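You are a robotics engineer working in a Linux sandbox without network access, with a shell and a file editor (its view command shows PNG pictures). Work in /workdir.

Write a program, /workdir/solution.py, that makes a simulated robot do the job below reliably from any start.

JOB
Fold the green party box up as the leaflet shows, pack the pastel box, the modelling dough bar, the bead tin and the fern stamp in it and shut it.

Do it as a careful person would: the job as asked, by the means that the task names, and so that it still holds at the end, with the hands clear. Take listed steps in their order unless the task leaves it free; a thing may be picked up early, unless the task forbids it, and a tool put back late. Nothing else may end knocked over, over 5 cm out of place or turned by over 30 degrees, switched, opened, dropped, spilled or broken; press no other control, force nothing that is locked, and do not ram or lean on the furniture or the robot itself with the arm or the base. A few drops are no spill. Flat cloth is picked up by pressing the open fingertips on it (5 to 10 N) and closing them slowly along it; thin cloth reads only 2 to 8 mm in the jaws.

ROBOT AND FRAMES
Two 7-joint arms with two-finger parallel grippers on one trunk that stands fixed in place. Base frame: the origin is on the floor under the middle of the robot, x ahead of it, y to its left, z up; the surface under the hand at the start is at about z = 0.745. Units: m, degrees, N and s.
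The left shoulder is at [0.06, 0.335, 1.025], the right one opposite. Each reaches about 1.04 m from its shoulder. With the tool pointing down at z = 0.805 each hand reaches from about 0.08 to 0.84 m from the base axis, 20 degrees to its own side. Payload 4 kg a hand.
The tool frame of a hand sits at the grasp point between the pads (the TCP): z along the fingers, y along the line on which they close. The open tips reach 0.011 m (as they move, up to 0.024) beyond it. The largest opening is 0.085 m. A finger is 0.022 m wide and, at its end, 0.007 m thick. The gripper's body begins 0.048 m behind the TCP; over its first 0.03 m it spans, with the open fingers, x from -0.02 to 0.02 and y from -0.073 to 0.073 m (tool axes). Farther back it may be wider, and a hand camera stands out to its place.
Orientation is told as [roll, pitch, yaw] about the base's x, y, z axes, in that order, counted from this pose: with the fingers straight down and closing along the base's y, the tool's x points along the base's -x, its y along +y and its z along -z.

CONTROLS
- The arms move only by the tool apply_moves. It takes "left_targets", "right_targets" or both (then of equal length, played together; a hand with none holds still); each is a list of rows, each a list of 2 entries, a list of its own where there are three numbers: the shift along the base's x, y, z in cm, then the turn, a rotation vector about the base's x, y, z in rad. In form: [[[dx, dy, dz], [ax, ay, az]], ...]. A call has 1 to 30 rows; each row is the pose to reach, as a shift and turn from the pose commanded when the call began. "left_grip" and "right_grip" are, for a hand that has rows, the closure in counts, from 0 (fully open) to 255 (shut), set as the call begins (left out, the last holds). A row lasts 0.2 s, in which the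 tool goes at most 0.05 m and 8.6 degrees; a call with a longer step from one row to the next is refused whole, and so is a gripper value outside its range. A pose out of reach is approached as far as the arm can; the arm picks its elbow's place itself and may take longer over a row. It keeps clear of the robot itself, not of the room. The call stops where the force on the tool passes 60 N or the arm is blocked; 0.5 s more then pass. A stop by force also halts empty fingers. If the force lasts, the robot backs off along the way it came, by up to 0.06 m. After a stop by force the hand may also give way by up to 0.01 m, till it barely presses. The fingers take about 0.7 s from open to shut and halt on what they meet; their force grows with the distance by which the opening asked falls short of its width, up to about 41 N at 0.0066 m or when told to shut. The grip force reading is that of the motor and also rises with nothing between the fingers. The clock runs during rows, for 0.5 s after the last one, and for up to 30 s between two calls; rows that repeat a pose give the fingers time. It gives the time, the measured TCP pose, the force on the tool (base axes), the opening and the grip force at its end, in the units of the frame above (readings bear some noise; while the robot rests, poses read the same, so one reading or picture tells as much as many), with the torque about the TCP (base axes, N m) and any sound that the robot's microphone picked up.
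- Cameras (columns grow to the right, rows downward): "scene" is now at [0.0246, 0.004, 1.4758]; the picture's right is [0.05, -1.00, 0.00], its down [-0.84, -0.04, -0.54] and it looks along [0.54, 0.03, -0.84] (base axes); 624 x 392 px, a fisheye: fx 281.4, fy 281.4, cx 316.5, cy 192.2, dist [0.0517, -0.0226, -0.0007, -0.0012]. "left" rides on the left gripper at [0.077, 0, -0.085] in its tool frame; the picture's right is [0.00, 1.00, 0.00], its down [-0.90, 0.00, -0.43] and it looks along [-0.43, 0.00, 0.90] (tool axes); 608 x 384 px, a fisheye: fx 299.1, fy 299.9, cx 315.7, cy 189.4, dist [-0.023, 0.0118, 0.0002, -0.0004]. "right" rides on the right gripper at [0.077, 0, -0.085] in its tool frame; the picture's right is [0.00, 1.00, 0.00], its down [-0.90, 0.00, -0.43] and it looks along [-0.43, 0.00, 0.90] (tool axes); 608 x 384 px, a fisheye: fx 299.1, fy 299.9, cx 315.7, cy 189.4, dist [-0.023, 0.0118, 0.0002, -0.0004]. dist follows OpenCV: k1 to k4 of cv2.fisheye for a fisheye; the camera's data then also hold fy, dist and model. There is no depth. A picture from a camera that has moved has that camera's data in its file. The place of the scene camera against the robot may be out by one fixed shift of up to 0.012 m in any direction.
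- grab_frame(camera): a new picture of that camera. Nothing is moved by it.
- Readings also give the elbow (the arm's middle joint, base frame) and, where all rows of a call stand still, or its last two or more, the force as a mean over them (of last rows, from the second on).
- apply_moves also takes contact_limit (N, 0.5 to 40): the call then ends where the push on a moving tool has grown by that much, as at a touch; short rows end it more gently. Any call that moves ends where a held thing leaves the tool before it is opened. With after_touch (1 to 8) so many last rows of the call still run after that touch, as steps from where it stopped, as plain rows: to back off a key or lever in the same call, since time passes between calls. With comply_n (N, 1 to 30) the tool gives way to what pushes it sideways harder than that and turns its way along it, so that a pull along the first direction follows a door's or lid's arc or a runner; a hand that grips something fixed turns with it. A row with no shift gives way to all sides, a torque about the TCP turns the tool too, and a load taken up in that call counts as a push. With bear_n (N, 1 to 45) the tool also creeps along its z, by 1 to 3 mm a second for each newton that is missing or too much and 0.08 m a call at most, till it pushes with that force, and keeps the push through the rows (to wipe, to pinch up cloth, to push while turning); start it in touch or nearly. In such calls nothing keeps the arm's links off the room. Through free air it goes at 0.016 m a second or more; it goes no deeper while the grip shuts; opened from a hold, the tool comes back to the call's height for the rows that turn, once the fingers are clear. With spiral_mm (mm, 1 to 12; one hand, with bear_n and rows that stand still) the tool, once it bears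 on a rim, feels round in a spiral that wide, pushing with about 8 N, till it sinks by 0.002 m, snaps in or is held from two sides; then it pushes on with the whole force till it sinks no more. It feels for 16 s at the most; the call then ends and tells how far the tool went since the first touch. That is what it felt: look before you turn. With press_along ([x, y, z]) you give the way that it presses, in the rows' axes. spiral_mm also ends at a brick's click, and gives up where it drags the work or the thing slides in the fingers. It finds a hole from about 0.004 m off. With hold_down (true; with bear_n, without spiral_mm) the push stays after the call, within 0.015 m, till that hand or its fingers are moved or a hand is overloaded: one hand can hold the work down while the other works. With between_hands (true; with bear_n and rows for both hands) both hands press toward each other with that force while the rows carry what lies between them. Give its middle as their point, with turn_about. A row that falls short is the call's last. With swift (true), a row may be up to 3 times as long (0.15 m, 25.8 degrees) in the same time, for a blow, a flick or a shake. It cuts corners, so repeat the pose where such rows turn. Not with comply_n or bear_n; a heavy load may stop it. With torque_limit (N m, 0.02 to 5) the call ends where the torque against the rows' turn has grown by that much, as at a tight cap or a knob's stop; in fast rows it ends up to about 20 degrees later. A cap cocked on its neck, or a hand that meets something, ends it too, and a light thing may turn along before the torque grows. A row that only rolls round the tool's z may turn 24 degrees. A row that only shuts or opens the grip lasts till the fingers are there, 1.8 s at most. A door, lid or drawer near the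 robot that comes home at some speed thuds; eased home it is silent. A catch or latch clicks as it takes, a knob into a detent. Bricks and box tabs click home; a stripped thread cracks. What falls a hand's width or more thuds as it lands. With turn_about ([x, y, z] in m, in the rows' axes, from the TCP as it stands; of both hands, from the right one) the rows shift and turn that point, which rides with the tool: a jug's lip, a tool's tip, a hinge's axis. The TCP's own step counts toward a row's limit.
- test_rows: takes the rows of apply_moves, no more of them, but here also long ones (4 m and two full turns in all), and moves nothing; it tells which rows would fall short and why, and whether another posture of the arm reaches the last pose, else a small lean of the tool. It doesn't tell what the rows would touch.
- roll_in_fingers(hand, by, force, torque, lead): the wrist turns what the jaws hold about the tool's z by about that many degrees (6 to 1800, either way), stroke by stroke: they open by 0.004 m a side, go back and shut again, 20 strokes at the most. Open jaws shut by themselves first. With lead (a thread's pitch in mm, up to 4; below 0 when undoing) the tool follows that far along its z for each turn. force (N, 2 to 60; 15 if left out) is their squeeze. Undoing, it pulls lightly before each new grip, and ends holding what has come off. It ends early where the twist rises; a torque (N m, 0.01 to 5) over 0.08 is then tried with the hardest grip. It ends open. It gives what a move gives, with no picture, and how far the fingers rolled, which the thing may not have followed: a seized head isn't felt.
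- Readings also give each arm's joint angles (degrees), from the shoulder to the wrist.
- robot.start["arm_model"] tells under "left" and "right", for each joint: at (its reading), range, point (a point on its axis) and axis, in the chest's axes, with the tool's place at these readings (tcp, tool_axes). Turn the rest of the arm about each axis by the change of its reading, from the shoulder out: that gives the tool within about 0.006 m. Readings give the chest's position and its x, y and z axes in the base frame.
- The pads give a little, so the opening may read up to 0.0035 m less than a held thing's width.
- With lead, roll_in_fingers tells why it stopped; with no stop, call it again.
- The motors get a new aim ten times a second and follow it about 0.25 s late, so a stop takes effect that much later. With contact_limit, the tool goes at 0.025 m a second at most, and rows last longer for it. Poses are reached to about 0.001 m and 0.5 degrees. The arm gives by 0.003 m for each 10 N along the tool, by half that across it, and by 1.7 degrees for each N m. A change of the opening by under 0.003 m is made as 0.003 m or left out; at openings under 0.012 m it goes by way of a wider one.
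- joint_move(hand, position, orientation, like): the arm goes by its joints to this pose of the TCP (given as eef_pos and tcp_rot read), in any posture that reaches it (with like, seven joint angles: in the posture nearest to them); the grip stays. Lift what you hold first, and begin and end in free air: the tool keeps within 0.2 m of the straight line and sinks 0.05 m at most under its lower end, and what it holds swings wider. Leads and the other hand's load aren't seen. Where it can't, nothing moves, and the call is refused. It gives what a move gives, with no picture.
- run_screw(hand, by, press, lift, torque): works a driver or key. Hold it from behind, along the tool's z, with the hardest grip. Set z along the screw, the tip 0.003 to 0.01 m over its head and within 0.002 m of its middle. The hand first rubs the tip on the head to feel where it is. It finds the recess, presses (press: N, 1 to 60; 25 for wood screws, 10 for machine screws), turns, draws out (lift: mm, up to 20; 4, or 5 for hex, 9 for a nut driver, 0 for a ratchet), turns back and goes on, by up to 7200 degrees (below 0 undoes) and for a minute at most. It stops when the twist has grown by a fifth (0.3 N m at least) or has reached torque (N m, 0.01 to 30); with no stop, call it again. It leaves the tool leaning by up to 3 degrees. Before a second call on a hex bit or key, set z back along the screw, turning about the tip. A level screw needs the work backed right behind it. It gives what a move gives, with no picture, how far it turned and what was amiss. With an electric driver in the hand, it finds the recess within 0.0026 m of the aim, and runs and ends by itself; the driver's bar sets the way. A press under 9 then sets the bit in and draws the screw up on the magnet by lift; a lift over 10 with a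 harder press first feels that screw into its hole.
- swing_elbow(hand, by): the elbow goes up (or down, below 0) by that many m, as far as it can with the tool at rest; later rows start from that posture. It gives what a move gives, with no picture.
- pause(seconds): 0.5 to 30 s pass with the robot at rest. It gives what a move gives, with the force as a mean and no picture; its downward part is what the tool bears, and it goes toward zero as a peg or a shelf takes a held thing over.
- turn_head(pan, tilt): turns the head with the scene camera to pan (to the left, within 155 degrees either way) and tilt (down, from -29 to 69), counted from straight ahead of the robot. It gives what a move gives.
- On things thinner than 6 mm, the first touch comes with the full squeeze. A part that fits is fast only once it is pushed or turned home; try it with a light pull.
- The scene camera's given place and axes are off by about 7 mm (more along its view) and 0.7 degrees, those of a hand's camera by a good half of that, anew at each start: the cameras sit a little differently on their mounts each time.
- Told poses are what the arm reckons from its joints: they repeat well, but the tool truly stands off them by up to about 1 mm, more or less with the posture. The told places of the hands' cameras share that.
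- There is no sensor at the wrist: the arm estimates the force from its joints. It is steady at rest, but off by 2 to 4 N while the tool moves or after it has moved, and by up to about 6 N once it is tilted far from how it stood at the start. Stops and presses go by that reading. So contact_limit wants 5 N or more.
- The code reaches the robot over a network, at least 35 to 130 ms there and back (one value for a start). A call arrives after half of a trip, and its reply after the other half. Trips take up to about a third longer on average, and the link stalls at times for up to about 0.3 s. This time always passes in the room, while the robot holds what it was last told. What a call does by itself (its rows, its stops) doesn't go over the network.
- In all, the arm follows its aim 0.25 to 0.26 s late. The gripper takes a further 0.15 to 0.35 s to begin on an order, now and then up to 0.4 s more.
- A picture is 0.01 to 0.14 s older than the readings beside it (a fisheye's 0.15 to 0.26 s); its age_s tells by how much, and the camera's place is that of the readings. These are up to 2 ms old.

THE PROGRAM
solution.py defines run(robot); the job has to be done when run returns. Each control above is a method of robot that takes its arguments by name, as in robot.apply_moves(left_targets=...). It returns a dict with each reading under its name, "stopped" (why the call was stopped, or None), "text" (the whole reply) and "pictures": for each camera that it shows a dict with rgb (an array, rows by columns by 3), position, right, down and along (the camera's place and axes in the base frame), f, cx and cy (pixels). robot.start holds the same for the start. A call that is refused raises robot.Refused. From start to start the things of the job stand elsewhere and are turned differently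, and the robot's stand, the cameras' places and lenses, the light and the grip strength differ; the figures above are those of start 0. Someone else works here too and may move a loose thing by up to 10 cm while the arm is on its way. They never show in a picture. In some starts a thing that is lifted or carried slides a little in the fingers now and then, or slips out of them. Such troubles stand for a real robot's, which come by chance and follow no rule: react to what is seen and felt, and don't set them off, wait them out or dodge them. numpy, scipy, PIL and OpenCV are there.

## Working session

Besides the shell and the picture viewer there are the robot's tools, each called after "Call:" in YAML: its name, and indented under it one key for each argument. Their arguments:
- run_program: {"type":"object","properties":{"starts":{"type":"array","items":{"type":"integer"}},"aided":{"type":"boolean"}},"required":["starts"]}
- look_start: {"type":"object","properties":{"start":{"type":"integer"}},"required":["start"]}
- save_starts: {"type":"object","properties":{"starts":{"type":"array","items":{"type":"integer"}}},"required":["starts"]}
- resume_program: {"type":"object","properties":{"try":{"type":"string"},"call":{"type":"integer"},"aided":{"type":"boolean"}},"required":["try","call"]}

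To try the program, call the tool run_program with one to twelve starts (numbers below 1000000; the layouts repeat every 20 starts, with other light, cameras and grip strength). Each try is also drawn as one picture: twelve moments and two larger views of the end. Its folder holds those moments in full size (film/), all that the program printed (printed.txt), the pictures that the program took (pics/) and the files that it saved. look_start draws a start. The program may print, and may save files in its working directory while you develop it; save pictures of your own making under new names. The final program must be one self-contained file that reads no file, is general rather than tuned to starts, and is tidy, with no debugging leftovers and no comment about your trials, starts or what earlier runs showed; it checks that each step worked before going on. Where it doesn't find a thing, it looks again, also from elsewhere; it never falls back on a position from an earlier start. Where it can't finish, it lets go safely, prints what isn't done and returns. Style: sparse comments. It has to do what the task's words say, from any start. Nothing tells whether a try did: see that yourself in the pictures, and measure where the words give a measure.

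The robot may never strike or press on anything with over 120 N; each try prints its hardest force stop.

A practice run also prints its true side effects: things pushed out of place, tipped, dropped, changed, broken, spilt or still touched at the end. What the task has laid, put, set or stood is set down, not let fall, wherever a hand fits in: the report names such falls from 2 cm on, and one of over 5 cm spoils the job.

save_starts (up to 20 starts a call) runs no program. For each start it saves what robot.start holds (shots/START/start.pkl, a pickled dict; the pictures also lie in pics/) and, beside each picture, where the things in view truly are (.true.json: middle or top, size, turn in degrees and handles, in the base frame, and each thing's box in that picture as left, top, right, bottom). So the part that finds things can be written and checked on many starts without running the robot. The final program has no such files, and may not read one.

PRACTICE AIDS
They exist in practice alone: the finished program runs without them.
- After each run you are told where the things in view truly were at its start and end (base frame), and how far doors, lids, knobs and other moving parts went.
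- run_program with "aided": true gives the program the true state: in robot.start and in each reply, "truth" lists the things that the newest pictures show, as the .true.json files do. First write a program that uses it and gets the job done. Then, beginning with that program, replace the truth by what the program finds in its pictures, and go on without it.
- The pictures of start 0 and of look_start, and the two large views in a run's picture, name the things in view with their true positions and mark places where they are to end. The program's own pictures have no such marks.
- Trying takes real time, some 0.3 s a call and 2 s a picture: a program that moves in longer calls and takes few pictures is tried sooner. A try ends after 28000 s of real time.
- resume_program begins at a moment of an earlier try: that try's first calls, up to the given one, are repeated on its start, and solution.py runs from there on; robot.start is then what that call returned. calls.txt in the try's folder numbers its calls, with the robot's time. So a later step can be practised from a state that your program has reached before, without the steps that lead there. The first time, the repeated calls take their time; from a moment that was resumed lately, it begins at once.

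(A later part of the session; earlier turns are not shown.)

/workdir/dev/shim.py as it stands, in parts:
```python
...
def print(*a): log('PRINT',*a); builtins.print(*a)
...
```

```bash
cd /workdir; md5sum solution.py dev/final_v1.txt; ls runs | grep '^080'; ls runs/080_start61; wc -l runs/080_start*/calls.txt; cat dev/off.py | head -60
```

```text
f5c6dcc5f08b60fa9340ee4fcb691645  solution.py
f5c6dcc5f08b60fa9340ee4fcb691645  dev/final_v1.txt
080_start60
080_start61
080_start63
080_start64
080_start66
080_start68
080_start70
080_start71
080_start72
080_start74
080_start75
080_start76
calls.txt
film
film.png
pics
printed.txt
solution.py
   575 runs/080_start60/calls.txt
   602 runs/080_start61/calls.txt
   631 runs/080_start63/calls.txt
   588 runs/080_start64/calls.txt
   579 runs/080_start66/calls.txt
   587 runs/080_start68/calls.txt
   579 runs/080_start70/calls.txt
   545 runs/080_start71/calls.txt
   612 runs/080_start72/calls.txt
   578 runs/080_start74/calls.txt
   606 runs/080_start75/calls.txt
   591 runs/080_start76/calls.txt
  7073 total
import glob,json,pickle,time,sys
from PIL import Image
exec(''.join(open(f).read() for f in sorted(glob.glob('/workdir/dev/p[0-8]_*.py'))))
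np.set_printoptions(precision=1, suppress=True, linewidth=220)
def load(path):
    path=path.replace('.png',''); c=json.load(open(path+'.json')); c['rgb']=np.array(Image.open(path+'.png').convert('RGB'))
    return View(path.split('_')[-1],c)
def views(run): return [load(f) for f in sorted(glob.glob(f'/workdir/runs/{run}/pics/*.png'))]
def grid(ims,cols,path='/workdir/pics/a.png'):
    h=max(i.shape[0] for i in ims); w=max(i.shape[1] for i in ims); W=np.zeros((h*((len(ims)+cols-1)//cols),w*cols,3),np.uint8)
    for k,i in enumerate(ims): W[h*(k//cols):h*(k//cols)+i.shape[0],w*(k%cols):w*(k%cols)+i.shape[1]]=np.clip(i,0,255)
    Image.fromarray(W).save(path)
def overlay(v,st,z=1,crop=False):
    (o,p,t,n),vis=match_edges(v,st,2.5); px=silhouette(v,st)[1]
    im=cv2.resize(v.rgb,None,fx=z,fy=z,interpolation=cv2.INTER_CUBIC).clip(0,255).astype(np.uint8).copy()
    for q in px: cv2.circle(im,tuple(np.round((q+.5)*z-.5).astype(int).tolist()),0,(255,255,0),-1)
    for q in t: cv2.circle(im,tuple(np.round((q+.5)*z-.5).astype(int).tolist()),0 if z<2 else 1,(255,0,255),-1)
    if crop:
        a=np.maximum(((px.min(0)-15)*z).astype(int),0); b=((px.max(0)+15)*z).astype(int); im=im[a[1]:b[1],a[0]:b[0]]
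    return im
def mnt(st,c): return np.array([st[c,i] for i in range(6)])
def shots(d):
    calls=[int(l.split()[0]) for l in open(d+'/calls.txt') if 'grab_frame' in l]
    files=[f for f in sorted(glob.glob(d+'/pics/*.png')) if '/000_' not in f]
    return dict(zip(calls,files))
def state_at(d,n):
    S=pickle.load(open(d+'/states.pkl','rb')); return S[max(c for c in S if c<=n)]
def item_cases(pattern,camera=None):
    import re
    for d in sorted(glob.glob('/workdir/runs/'+pattern)):
        try: F=shots(d); L=open(d+'/log.txt').read().split('\n')
        except Exception: continue
        edge=None
        for l in L:
            m=re.search(r'edge (\d+)',l)
            if m: edge=float(m[1])
            m=re.match(r'(\d+)\s+ITEM (\w+) (\w+) (\S+) .*true box\[(.*)\] tilt',l)
            if m and int(m[1]) in F and camera in(None,m[3]):
                st=state_at(d,int(m[1])); c=Frame(st['x'],st['y'],st['yaw']).world([float(x) for x in m[5].split()])
                yield d,int(m[1]),[i for i in ITEMS if m[2] in i.name][0],F[int(m[1])],st,edge,c,float(m[4])
```

```bash
cd /workdir; for d in runs/080_start*; do echo $d $(cat $d/printed.txt | tr '\n' '|') $(ls $d/pics/*.png | tail -3 | xargs -n1 basename | tr '\n' ' '); done; ls runs/080_start61/film; tail -15 runs/080_start61/calls.txt | cut -c1-200; python3 -c "
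from PIL import Image
print(Image.open('/workdir/runs/080_start61/film.png').size)"
```

```text
runs/080_start60 The box is folded, packed and shut.| 582_right.png 596_scene.png 597_right.png
runs/080_start61 The box is folded, packed and shut.| 613_right.png 627_scene.png 628_right.png
runs/080_start63 The box is folded, packed and shut.| 637_right.png 651_scene.png 652_right.png
runs/080_start64 The box is folded, packed and shut.| 595_right.png 609_scene.png 610_right.png
runs/080_start66 The box is folded, packed and shut.| 587_right.png 601_scene.png 602_right.png
runs/080_start68 The box is folded, packed and shut.| 594_right.png 608_scene.png 609_right.png
runs/080_start70 The box is folded, packed and shut.| 586_right.png 600_scene.png 601_right.png
runs/080_start71 The box is folded, packed and shut.| 555_right.png 569_scene.png 570_right.png
runs/080_start72 The box is folded, packed and shut.| 620_right.png 634_scene.png 635_right.png
runs/080_start74 The box is folded, packed and shut.| 585_right.png 599_scene.png 600_right.png
runs/080_start75 The box is folded, packed and shut.| 611_right.png 625_scene.png 626_right.png
runs/080_start76 The box is folded, packed and shut.| 598_right.png 612_scene.png 613_right.png
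00_0s.png
01_85s.png
02_163s.png
03_312s.png
04_398s.png
05_562s.png
06_691s.png
07_768s.png
08_827s.png
09_909s.png
10_1019s.png
11_1095s.png
588 1071.3 s apply_moves
589 1073.8 s apply_moves
590 1074.9 s pause
591 1075.0 s grab_frame
592 1075.2 s grab_frame
593 1076.9 s apply_moves
594 1078.8 s apply_moves
595 1080.6 s apply_moves
596 1082.4 s apply_moves
597 1083.4 s apply_moves
598 1088.5 s joint_move
599 1089.4 s apply_moves
600 1090.4 s apply_moves
601 1094.0 s joint_move
602 1094.8 s apply_moves
(1280, 1000)
```

View /workdir/runs/080_start61/film.png

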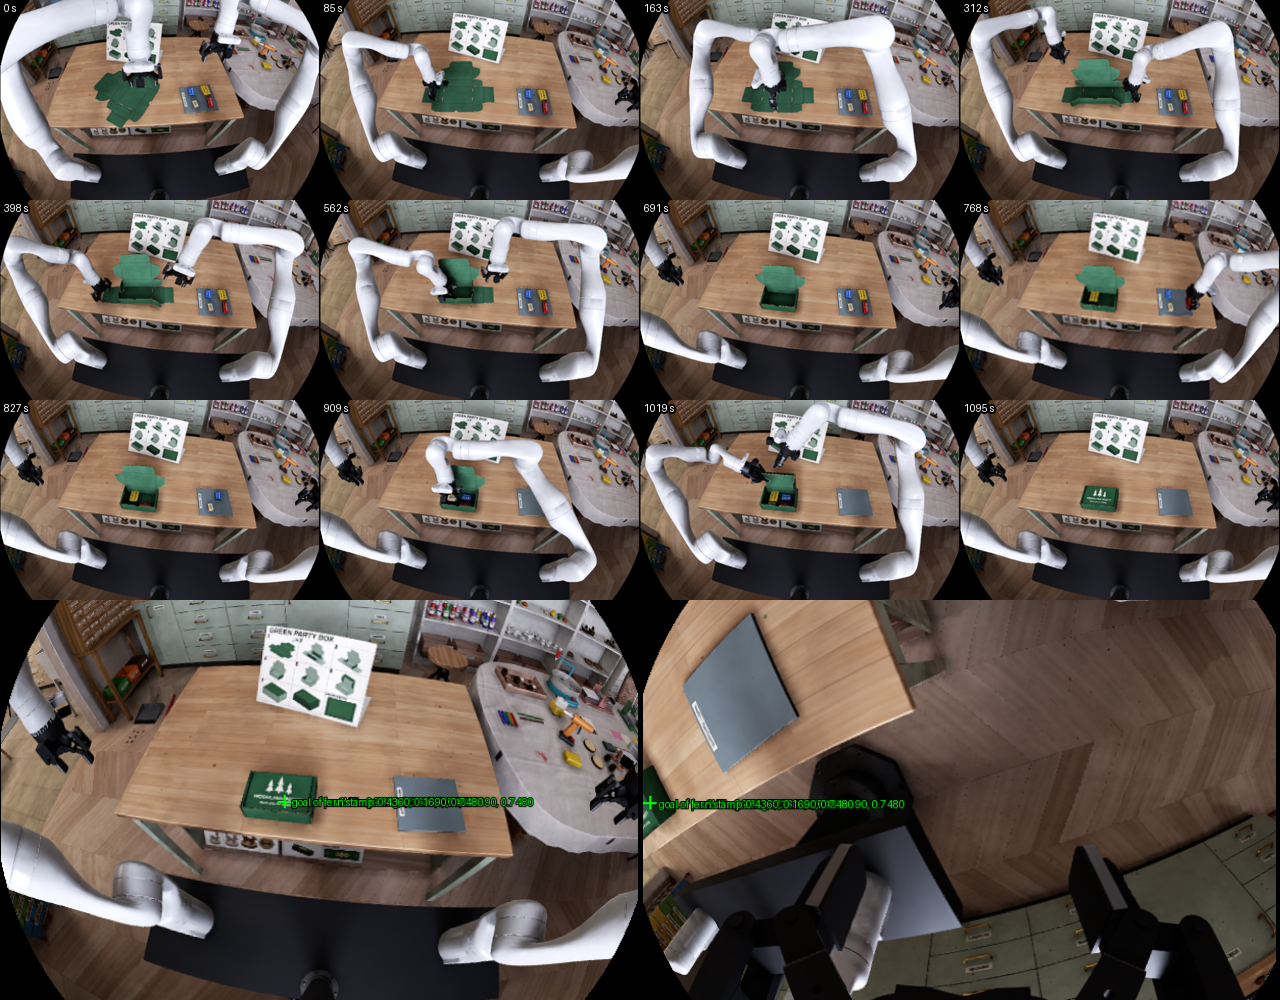

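```bash
cd /workdir; python3 - <<'E'
import glob
from PIL import Image, ImageDraw
ds=sorted(glob.glob('runs/080_start*'))
W=Image.new('RGB',(3*608,4*384))
for k,d in enumerate(ds):
    f=sorted(glob.glob(d+'/pics/*_right.png'))[-1]
    im=Image.open(f).convert('RGB'); ImageDraw.Draw(im).text((8,8),d[-7:]+' '+f.split('/')[-1],fill=(255,255,0))
    W.paste(im,(608*(k%3),384*(k//3)))
W.save('pics/a.png')
W=Image.new('RGB',(4*450,3*330))
for k,d in enumerate(ds):
    f=sorted(glob.glob(d+'/film/*.png'))[-1]
    im=Image.open(f).convert('RGB'); w,h=im.size
    im=im.crop((int(w*.24),int(h*.25),int(w*.76),int(h*.85))).resize((450,330),Image.LANCZOS)
    ImageDraw.Draw(im).text((8,8),d[-7:]+' '+f.split('/')[-1],fill=(255,255,0))
    W.paste(im,(450*(k%4),330*(k//4)))
W.save('pics/b.png')
E
```

```text
(no output)
```

View /workdir/pics/a.png

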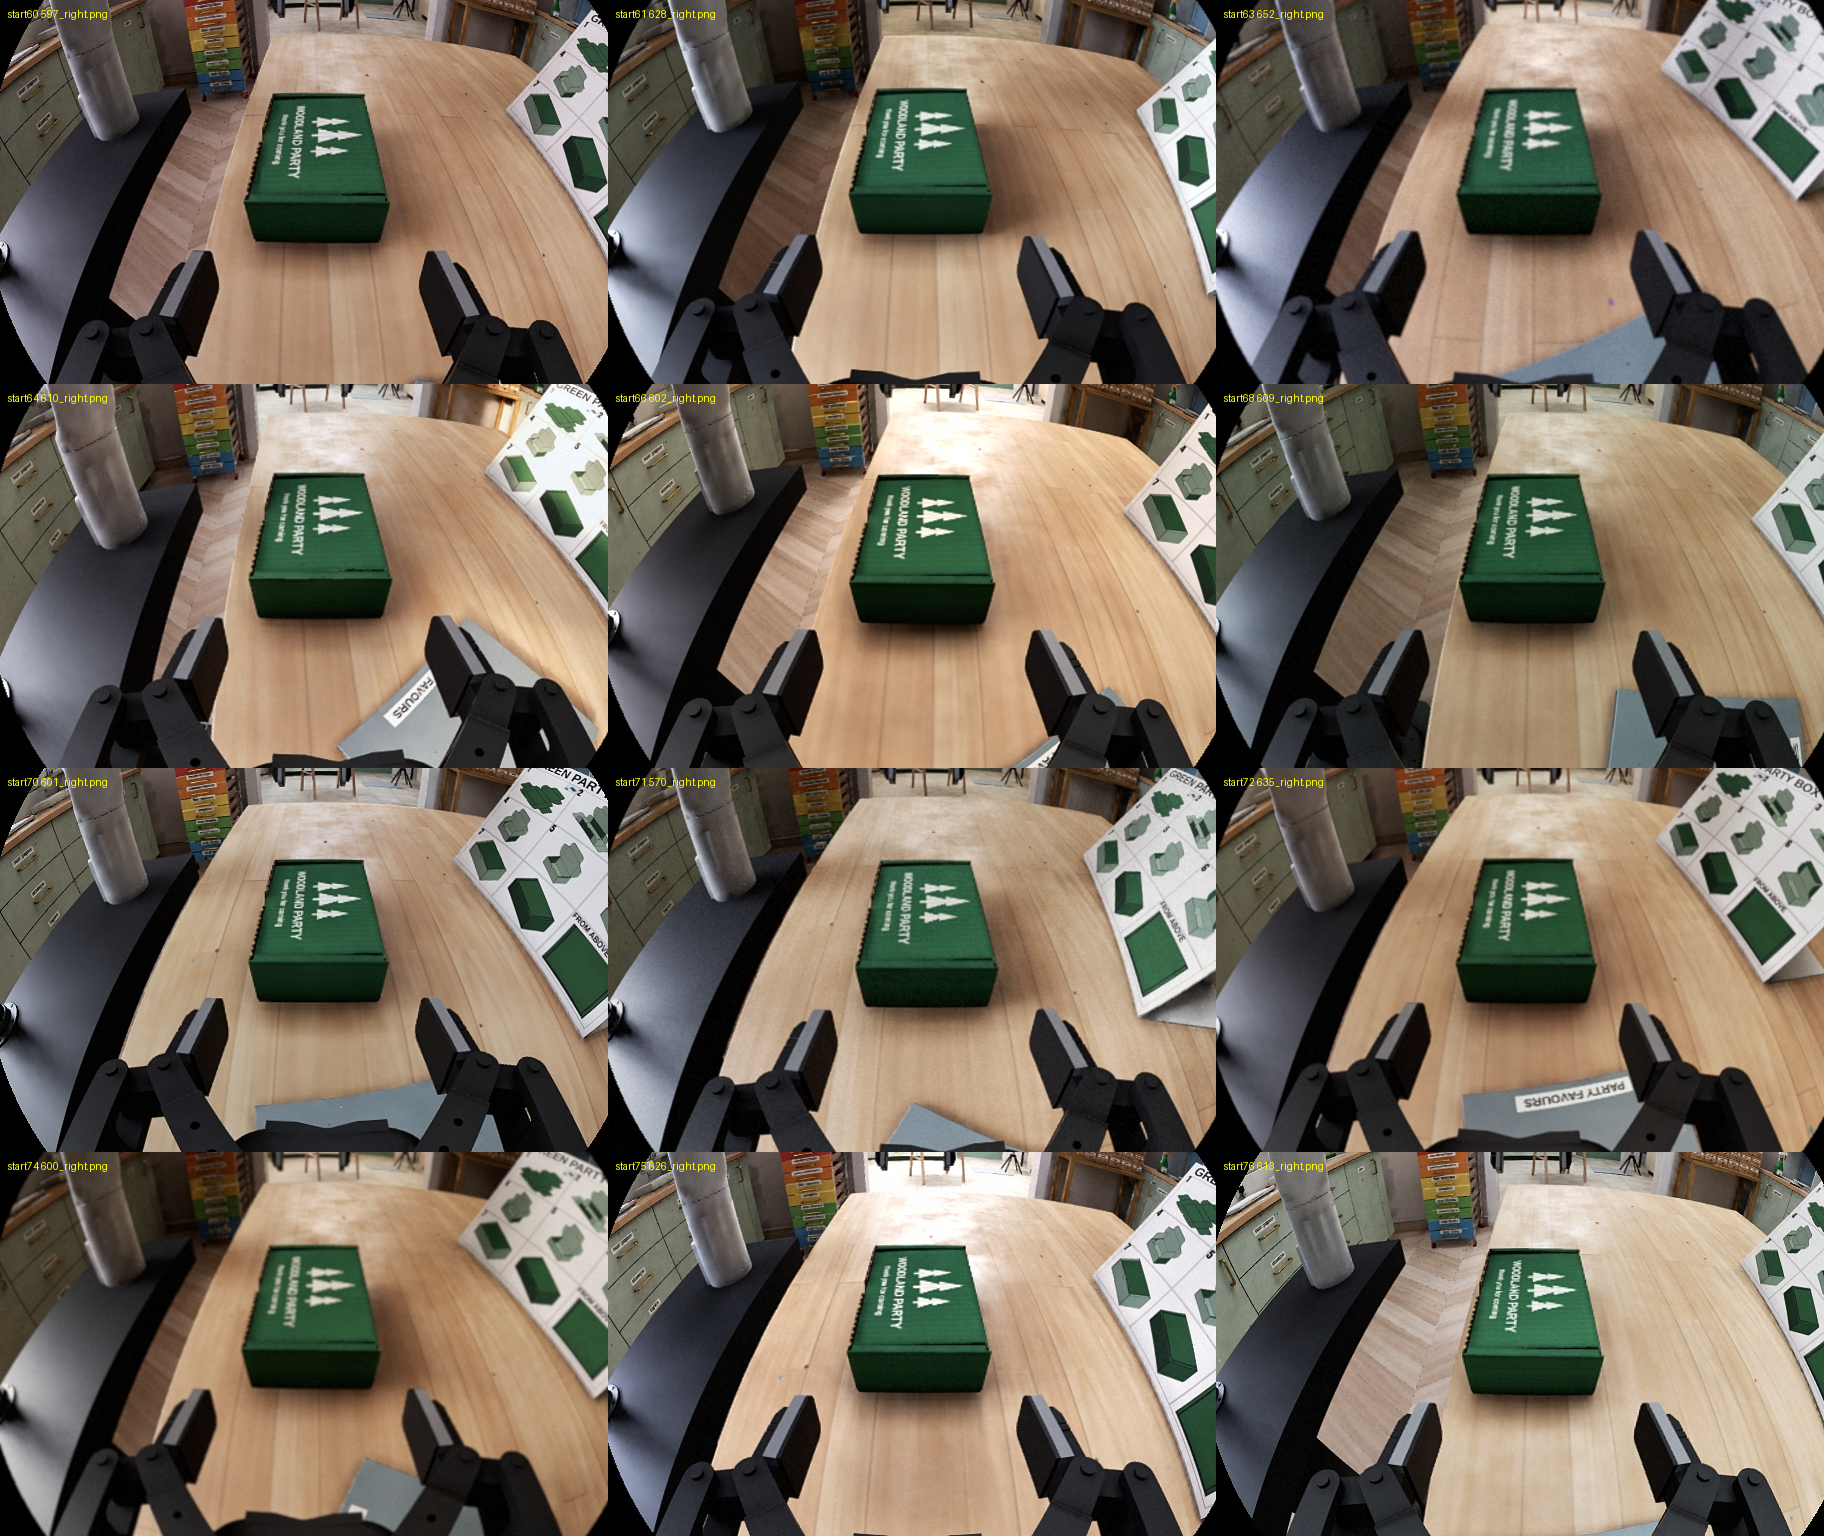

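View /workdir/pics/b.png

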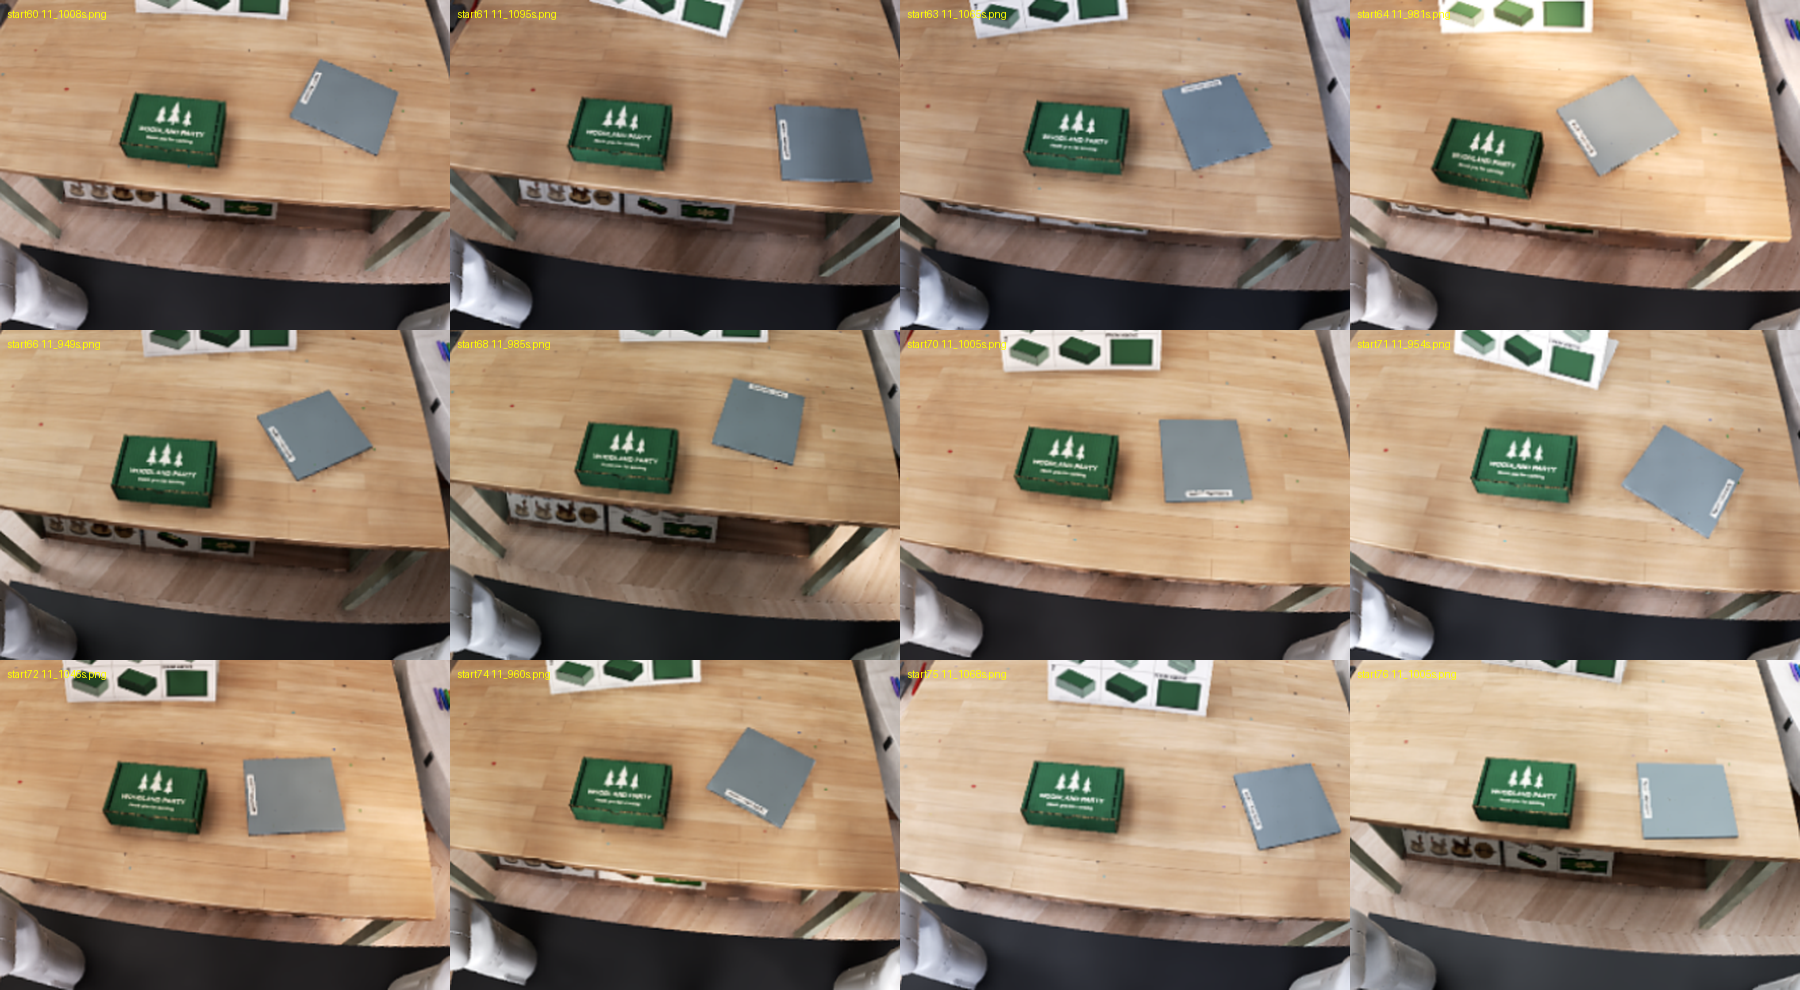

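```bash
cd /workdir; grep -n "^def \|^class \|    def " solution.py | sed -n 1,200p | awk -F'def |class ' '{printf "%s %s | ", $1, $2} END{print ""}' | sed 's/([^|]*|/|/g' | tr -s ' '; for d in runs/080_start*; do echo -n "${d: -2} "; ls $d/pics/*.png | xargs -n1 basename | sed 's/.*_//; s/\.png//' | cut -c1 | tr -d '\n'; echo; done
```

```text
33: Trouble| 37: sin| 41: cos| 45: wrap| 49: rot| 53: rotvec| 57: tool| 62: tip_length| 67: Frame: | 70: __init__| 74: world| 77: local| 80: pose| 89: make_panels| 91: both| 119: panel_frames| 130: View: | 133: __init__| 143: placed| 147: project| 156: sample| 166: new_state| 172: search| 192: rim_points| 210: placed_points| 215: silhouette| 227: box_mask| 232: match_edges| 262: fit| 273: misfit| 293: mounting| 297: survey_table| 321: room_at| 327: scan| 337: colour_evidence| 346: match_item| 373: score_of| 377: find_item| 384: posture| 404: within_reach| 416: Arms: | 419: __init__| 423: pose| 427: force| 430: width| 433: wait| 436: rows| 445: go| 470: move| 474: feel| 479: grip| 482: raised| 485: drawn_back| 488: let_up| 495: jump| 507: swing| 521: settle| 531: park| 536: spread_out| 544: reach_margin| 551: Stage: | 554: __init__| 557: cost| 564: best_place| 586: plan_slide| 605: touching| 610: facing| 615: Bench: | 618: __init__| 623: box| 626: place| 629: look| 633: locate| 648: crease| 652: fold_until| 663: viewpoint| 667: find_blank| 679: calibrate| 696: calibrate_left| 702: calibrate_right| 706: aside| 712: press| 727: carry_along| 734: better_place| 742: drag_blank| 757: lay_blank_ready| 776: Folding| 779: pad| 786: bite| 805: hold_back_wall| 821: crease_back| 841: crease_front| 856: raise_front| 870: hold_side_panel| 876: raise_back| 896: fold_ear| 900: at| 919: fold_ears| 925: square_walls| 936: hold_base| 942: lift_side|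 967: roll_side| 971: finger| 985: squeeze_side| 1000: lock_side| 1023: fold_side| 1033: fold_tray| 1060: grasp_pose| 1069: Packing| 1072: front_wall| 1075: pinch_front| 1088: release_front| 1093: set_tray_ready| 1108: spot_item| 1120: spot_items| 1127: pull_clear| 1140: grasp_frame| 1142: cost| 1153: pick| 1187: pick_inside| 1205: take| 1212: holds| 1215: to_gate| 1224: put_in| 1251: in_tray| 1255: spot_inside| 1263: pack_item| 1282: pack| 1290: on_lid| 1297: Closing| 1300: steady_front| 1304: fold_wing| 1311: at| 1329: release_wing| 1334: fold_flap| 1337: at| 1346: tuck_lid| 1350: cradle| 1357: on_top| 1371: shut_lid| 1381: close| 1405: Job| 1406: let_go| 1418: work| 1433: run| 
60 lrssslllsslsssssssrrrsrslsrsrsrsrsrslsslslslsrsrsrslslsrsrsslssssssrsrrrsrrrsrrrsrrslsrsrssrsr
61 lrssslllsslsssssssrrrsrslsrsrsrsrsrslsslslslsrsrsrslslsrsrsslssssssrsrrrsrrrssrsrrrsrrslsrsrssrsr
63 lrssslllsslsssssssrrrsrslsrsrsrsrsrslsslslslsrsrsrslslsrsrsslssssssrsrrrssrssrrsrrrsrrrsrrslsrsrssrsr
64 lrssslllsslssssssrrrsrslsrsrsrsrsrslsslslslsrsrsrslslsrsrsslssssssrsrrrsrrrsrrrsrrslsrsrssrsr
66 lrssslllsslsssssssrrrsrslsrsrsrsrsrslsslslslsrsrsrslslsrsrsslssssssrsrrrsrrrsrrrsrrslsrsrssrsr
68 lrssslllsslssssssrrrsrslsrsrsrsrsrslsslslslsrsrsrslslsrsrsslssssssrsrrrsrrrsrrrsrrslsrsrssrsr
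70 lrssslllsslsssssssrrrsrslsrsrsrsrsrslsslslslsrsrsrslslsrsrsslssssssrsrrrsrrrsrrrsrrslsrsrssrsr
71 lrssslllssrrrsrslsrsrsrsrsrslsslslslsrsrsrslslsrsrsslssssssrsrrrsrrrsrrrsrrslsrsrssrsr
72 lrssslllsslssssssssrrrsrslsrsrsrsrsrslsslslslsrsrsrslslsrsrsslssssssrrrsrrrsrrrsrrrsrrslsrsrssrsr
74 lrssslllsslssssssssrrrsrslsrsrsrsrsrslsslslslsrsrsrslslsrsrsslssssssrsrrrsrrrsrrrsrrslsrsrssrsr
75 lrssslllsslsssssssrrrsrslsrsrsrsrsrslsslslslsrsrsrslslsrsrsslssssssrsrrrsrrrsrrrsrrssrsrrslsrsrssrsr
76 lrssslllsslssssssssrrrsrslsrsrsrsrsrslsslslslsrsrsrslslsrsrsslssssssrsrrrsrrrsrrrsrrslsrsrssrsr
```

```bash
cd /workdir; ls dev/p[0-9]_*.py; awk '/def pack/,0' solution.py | head -150
```

```text
dev/p1_geom.py
dev/p2_vision.py
dev/p3_arms.py
dev/p4_plan.py
dev/p5_base.py
dev/p6_fold.py
dev/p7_pack.py
dev/p8_close.py
dev/p9_run.py
    def pack_item(self, item, place):
        """Returns whether the item lies in the tray after a few goes."""
        set_down = False
        for attempt in range(5):
            if place is None:
                place, = self.spot_items([item], closely=attempt > 1)
            if place is None:
                return set_down
            inside = self.in_tray(place)
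            if inside:
                lifted = self.pick_inside(item, place)
            else:
                lifted = self.pick(item, self.pull_clear(item, place), crowded=attempt > 0)
            set_down = lifted and self.put_in(item)
            place = self.spot_inside(item) if inside or lifted else None
            if place is not None and (set_down or not lifted):
                break
        return place is not None

    def pack(self):
        self.set_tray_ready()
        waiting = [item for item, place in zip(ITEMS, self.spot_items(ITEMS)) if not self.pack_item(item, place)]
        waiting = [item.name for item in waiting if not self.pack_item(item, None)]
        if waiting:
            raise Trouble('could not pack the ' + ' and the '.join(waiting))


def on_lid(lid, flap, along_flap, along_lid=120, out=0):
    """(v, z) of a point on the lid or its flap; `lid` is the lid's angle above shut."""
    slope = lid - flap
    return np.array([62.5 - along_lid * cos(lid) - along_flap * cos(slope) + out * sin(slope),
                     60.5 + along_lid * sin(lid) + along_flap * sin(slope) + out * cos(slope)])


class Closing(Packing):
    """Folds the lid's wings and flap and tucks the lid in."""

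    def steady_front(self, hand):
        self.pinch_front(hand)
        self.arms.go(hand, self.front_wall(hand, 36, 8), step=3)

    def fold_wing(self, hand):
        """Sweeps the wing round with the front finger and pinches it flat on the lid."""
        arms, box, k, turn, width = self.arms, self.box, SIDE[hand], facing(hand, 55), 60
        front = -np.sign(turn[1, 1])
        corners = np.array([(i * x, front * y, z) for x, y, z in ((11, 0, 0), (11, 6.5, 0), (8, 13, -7))
                            for i in (-1, 1)])

        def at(t, shift=(0, 0, 0)):
            r, z = np.interp(t, [60, 120], [37, 36]), np.interp(t, [50, 110], [106.5, 119.5])
            normal = np.array([k * sin(t), cos(t), 0])
            point = touching(np.array([k * (87.3 + r * cos(t)), 63 - r * sin(t), z]) + normal * HALF,
                             normal, turn, corners)
            return box.pose(point + shift, turn, (0, front * width / 2, tip_length(width)))

        for _ in range(2):
            arms.move(hand, at(-12, (k * 60, -60, 40)), at(-12, (k * 55, 0, 30)), at(-12), width=width, step=30)
            arms.move(hand, *map(at, range(0, 121, 10)), box.pose((k * 53, 61.5, 120), turn), step=9)
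            arms.grip(hand, 30)
            arms.grip(hand, 0)
            if 4 < arms.width(hand) < 16:
                self.state[hand + ' wing'] = 100
                return
            self.release_wing(hand)
        raise Trouble(f'the {hand} wing could not be folded')

    def release_wing(self, hand):
        box, k, turn = self.box, SIDE[hand], facing(hand, 55)
        self.arms.grip(hand, 64)
        self.arms.move(hand, box.pose((k * 110, 61.5, 120), turn), box.pose((k * 160, 50, 150), turn), step=12)

    def fold_flap(self):
        arms, hand, box = self.arms, 'right', self.box

        def at(t, shift=(0, 0, 0)):
            turn, normal = facing(hand, 35, np.interp(t, [0, 50], [8, 0])), np.array([0, cos(t), sin(t)])
            return box.pose(touching((-10, *on_lid(90.5, t, 42, out=HALF)), normal, turn) + shift, turn)

        arms.move(hand, box.pose((60, -20, 270), facing(hand, 35, 8)), at(-12, (30, 0, 45)), at(-12), width=0, step=30)
        arms.move(hand, *map(at, range(0, 111, 10)), step=10)
        arms.move(hand, *map(at, np.linspace(110, 45, 6)), at(45, (0, 0, 30)), step=15)
        self.state['flap'] = 50

    def tuck_lid(self, start, flap):
        """Lowers the lid with the back finger while the front one keeps the flap bent and guides it in."""
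        arms, hand, box = self.arms, 'right', self.box

        def cradle(lid, flap, up=0):
            point = on_lid(lid, flap, 34, out=HALF)
            depth = 2.5 - (point - on_lid(lid, 0, 0)) @ [sin(lid), cos(lid)]
            lean = max(0, np.degrees(np.arcsin(depth / 45)) - lid)
            turn = rot([lean, 0, 0]) @ facing(hand, np.interp(lid, [25, 70], [10, 25]))
            return box.pose((10, point[0], point[1] + up), turn, (-11, -np.sign(turn[1, 1]) * 22.5, tip_length(45)))

        def on_top(lid, r, lean):
            turn = rot([lean, 0, 0]) @ facing(hand, 10)
            return box.pose((10, *on_lid(lid, 0, 0, r, HALF)), turn, (-11, np.sign(turn[1, 1]) * 31, tip_length(62)))

        way = ((90, 56), (80, 62), (70, 66), (60, 68), (50, 65), (42, 75), (36, 90), (32, 102), (29, 112), (24, 113),
               (20, 112))
        arms.move(hand, arms.raised(hand, max(0, 190 - arms.aim[hand][0][2])), width=45)
        arms.move(hand, cradle(start, flap, 40), cradle(start, flap, 5), step=20)
        arms.move(hand, *(cradle(*angles) for angles in way if angles[0] <= max(start, 36) + 4), step=7)
        arms.go(hand, on_top(19, 80, 30), on_top(19, 80, 30), width=62)
        arms.go(hand, *(on_top(lid, 84, 15) for lid in (14, 8, 3, 0, -2, -4)), step=3)
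        arms.move(hand, on_top(15, 84, 15), step=5)
        arms.move(hand, arms.raised(hand, 130))

    def shut_lid(self):
        arms, start, flap = self.arms, 90 - self.state['lid'], min(self.state['flap'], 58)
        self.locate()
        self.press('left', (-99, -8, 59), tool(180, -28), (-6, 0, 27), width=70, high=115)
        self.locate('right')
        self.tuck_lid(start, flap)
        arms.let_up('left', 100)
        arms.go('right', within_reach('right', self.box.pose((200, 0, 140), facing('right', 70))), width=85)
        self.state.update({'lid': 90, 'flap': 90, 'left wing': 90, 'right wing': 90})

    def close(self):
        arms = self.arms
        self.aside('right', facing('right', 50), 10, 170)
        arms.jump('left', self.box.pose((-130, -90, 200), facing('left', 22)), 55)
        self.steady_front('left')
        self.fold_wing('right')
        arms.wait(2)
        self.release_wing('right')
        self.release_front('left')

        self.aside('left', facing('left', 50), 35, 170)
        arms.move('right', self.box.pose((150, -90, 180), facing('right', 22)))
        arms.settle('right', arms.aim['right'], 52)
        self.steady_front('right')
        self.fold_wing('left')
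        self.release_front('right')

        self.fold_until('flap', 30, 'right', self.fold_flap)
        self.release_wing('left')
        self.aside('left', tool(180, -20), 20)
        self.state['lid'] = 0
        self.fold_until('lid', 87, 'right', self.shut_lid, range(30, 91, 3))


class Job(Closing):
    def let_go(self):
        """Sets down whatever is still held, and takes both hands clear."""
        arms = self.arms
        arms.aim = {hand: arms.pose(hand) for hand in SIDE}
        if self.carried and self.holds(self.carried):
            arms.feel('right', arms.raised('right', -arms.aim['right'][0][2]))
        for hand in SIDE:
```

```bash
cd /workdir; sed -n 1105,1262p solution.py; python3 - <<'E'
import glob
from PIL import Image, ImageDraw
rows=[]
for s,lo,hi in (('61',74,84),('63',70,80),('72',66,74),('75',81,91)):
    fs=sorted(glob.glob(f'runs/080_start{s}/pics/*.png'))
    rows.append((s,fs[lo:hi]))
W=Image.new('RGB',(5*380,8*240))
for r,(s,fs) in enumerate(rows):
    for k,f in enumerate(fs):
        im=Image.open(f).convert('RGB'); w,h=im.size
        if 'scene' in f: im=im.crop((int(w*.3),int(h*.28),int(w*.8),int(h*.78)))
        im=im.resize((380,240),Image.LANCZOS); ImageDraw.Draw(im).text((6,6),s+' '+f.split('/')[-1],fill=(255,255,0))
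        W.paste(im,(380*(k%5),240*(2*r+k//5)))
W.crop((0,0,1900,960)).save('pics/a.png'); W.crop((0,960,1900,1920)).save('pics/b.png')
E
```

```text
            self.release_front('left')
            self.arms.park('left')

    def spot_item(self, item, closely):
        """Where an item lies on the table, as seen from the head or else from the hand; None if it is not seen."""
        near, span = (self.edge + 240, -110), (240, 360)
        best = find_item(self.look('scene')[0], self.state, item, near, span)
        if closely:
            best = min(best[0], 0.5), best[1]
        for y in (-250, -80):
            if best[0] < 0.55:
                self.arms.jump('right', within_reach('right', WORLD.pose((near[0], y, 330), tool(90))))
                best = max(best, find_item(self.look('right')[0], self.state, item, near, span), key=score_of)
        return best[1] if best[0] > 0.45 else None

    def spot_items(self, items, closely=False):
        self.arms.park('right')
        self.locate()
        places = [self.spot_item(item, closely) for item in items]
        self.arms.jump('right', self.box.pose((250, -20, 200), tool(FRONT - 30)))
        return places

    def pull_clear(self, item, place):
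        """Where an item lies once there is room for the open hand between it and the tray."""
        arms, hand, turn = self.arms, 'right', facing('right', 22, -10)
        u, v, _ = self.box.local((*place[:2], 0))
        if not (100 < u < 175 and abs(v) < 50):
            return place
        arms.settle(hand, self.box.pose((200, v - 20, 150), turn))
        self.press(hand, (u + 4, v, item.size[2] + 3), turn, (0, 0, 10), width=0)
        shift = self.box.axes[:, 0] * (200 - u)
        arms.go(hand, (arms.aim[hand][0] + shift, arms.aim[hand][1]), step=8)
        arms.let_up(hand, 100)
        return place + shift

    def grasp_frame(self, item, place):
        """Of the two ways round to take an item, the one that suits the arm, and the elbow's swivel for it."""
        def cost(frame, swivel):
            angles, distance = posture('right', grasp_pose(item, frame, 50), swivel)
            camera = self.box.local(frame.world((0, -90, 0)))
            near_lid = np.hypot(max(camera[0] - 136, 0), camera[1] - 62)
            margins = 150 - abs(angles[6]), 135 - angles[3], 700 - distance, near_lid - 40
            detour = abs(wrap(frame.yaw - self.box.yaw)) / 4 + abs(swivel - 40)
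            return sum(min(margin, 0) ** 2 for margin in margins) + detour

        frames = [Frame(*place[:2], place[2] + 90 * item.grip + half) for half in (0, 180)]
        return min(((frame, swivel) for frame in frames for swivel in (10, 25, 40, 60)), key=lambda way: cost(*way))

    def pick(self, item, place, crowded):
        """Returns whether the right hand has lifted the item, which was last seen at `place`.

        If it may be crowded by its neighbours, the fingertips first shove them aside.
        """
        arms, hand, width = self.arms, 'right', item.size[item.grip]
        for _ in range(4):
            frame, swivel = self.grasp_frame(item, place)
            hover = within_reach(hand, grasp_pose(item._replace(lean=0), frame, 120))
            arms.swing(hand, hover, swivel, width=min(width + 20, 83))
            arms.settle(hand, hover, swivel)
            score, seen = find_item(self.look(hand)[0], self.state, item, place[:2], (130, 130))
            if score < 0.5:
                return False
            seen[2] = place[2] + wrap(seen[2] - place[2], 180)
            shift, place = seen - place, seen
            if np.linalg.norm(shift) < 20:
                break
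        frame = Frame(*place[:2], frame.yaw + shift[2])
        arms.move(hand, grasp_pose(item, frame, 34), width=width + 7 if crowded else None)
        if crowded and arms.feel(hand, grasp_pose(item, frame, BOARD + 6), step=3) < 6:
            point, turn = arms.pose(hand)[0] + [0, 0, 1], arms.aim[hand][1]
            arms.go(hand, *((point + frame.axes[:, 0] * by, turn) for by in (0, 15, -15, 3, 0)), step=5)
        arms.feel(hand, grasp_pose(item, frame, -14), step=3)
        retracted = tip_length(width) - tip_length(arms.width(hand))
        surface = arms.pose(hand)[0][2] - grasp_pose(item, frame, 0)[0][2] + 3 + retracted
        if surface < BOARD + 8:
            arms.go(hand, grasp_pose(item, frame, surface), step=5)
            self.take(item)
        arms.move(hand, within_reach(hand, arms.raised(hand, 55)), step=20)
        if self.holds(item):
            self.to_gate(tool(FRONT, 0, -item.lean), 84)
        return self.holds(item)

    def pick_inside(self, item, place):
        """Returns whether the right hand has lifted an item that has slipped into the tray."""
        arms, hand, width = self.arms, 'right', item.size[item.grip]
        twist = wrap(place[2] + 90 * item.grip - self.box.yaw, 180)
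        frame = Frame(*place[:2], self.box.yaw + twist)
        u, v, _ = self.box.local(frame.origin)
        if abs(twist) > 35 or v > 5 + 2 * item.lean:
            return False
        tilt = np.sign(u) * np.clip(abs(u) + width / 2 - 56, 0, TILT)
        point, turn = grasp_pose(item, frame, FLOOR, tilt)
        arms.move(hand, (point - 80 * turn[:, 2], turn), width=width + 10)
        short = arms.feel(hand, (point, turn))
        if short < 24:
            arms.go(hand, arms.drawn_back(hand, 3 * (short > 9)))
            self.take(item)
        arms.move(hand, (point - 80 * turn[:, 2], turn), step=20)
        return self.holds(item)

    def take(self, item):
        arms, opening = self.arms, self.arms.width('right')
        arms.grip('right', item.size[item.grip] - 8)
        self.carried = item
        if not self.holds(item):
            arms.grip('right', min(opening, 85))

    def holds(self, item):
        return abs(self.arms.width('right') - item.size[item.grip] + 1.5) < 4.5

    def to_gate(self, turn, height):
        """Takes the right hand round the raised lid to a point beside the tray."""
        arms, box = self.arms, self.box
        point, now = arms.aim['right']
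        u, v, z = box.local(point + 24 * now[:, 2])
        if u < 250 and v > 30:
            arms.move('right', box.pose((250, v, z), box.axes.T @ now))
        arms.swing('right', box.pose((250, -20, height), turn))

    def put_in(self, item):
        """Returns whether the item was set down in the tray: at its spot, or failing that in the middle."""
        arms, hand = self.arms, 'right'
        at = lambda u, v: Frame(*self.box.world((u, v, 0))[:2], self.box.yaw)
        for u, v in (item.spot, (0, 0)):
            over = at(0.7 * u, v - 78 * sin(item.lean))
            arms.move(hand, grasp_pose(item, over, 78))
            view = self.locate(hand)[1]
            score, seen = find_item(view, self.state, item, over.origin[:2], (15, 15), 78)
            if score > 0.5:
                slid = over.local((*seen[:2], 0))[1]
                v -= np.clip(slid - np.clip(slid, -4, 2), -10, 10)
            point, turn = grasp_pose(item, at(u, v), FLOOR - 1, np.sign(u) * TILT)
            above = point - 72 * turn[:, 2], turn
            arms.move(hand, above)
            if not self.holds(item):
                return False
            short, held = arms.feel(hand, (point, turn)), self.holds(item)
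            if short < 24 or not held:
                arms.grip(hand, item.size[item.grip] + 8)
                self.carried = None
                arms.move(hand, arms.drawn_back(hand, 20), step=6)
                arms.move(hand, arms.drawn_back(hand, 70))
                return held
            arms.move(hand, above, step=20)
        raise Trouble(f'there is no room for the {item.name}')

    def in_tray(self, place):
        u, v, _ = self.box.local((*place[:2], 0))
        return abs(u) < 85 and abs(v) < 56

    def spot_inside(self, item):
        """Where an item lies in the tray; None if it is not seen there."""
        box = self.box
        self.arms.move('right', box.pose((0, -15, 150), tool(FRONT)), width=85)
        score, place = find_item(self.look('right')[0], self.state, item, box.origin[:2], (90, 90), FLOOR)
        self.to_gate(tool(FRONT - 30), 140)
        return place if score > 0.4 and self.in_tray(place) else None
```

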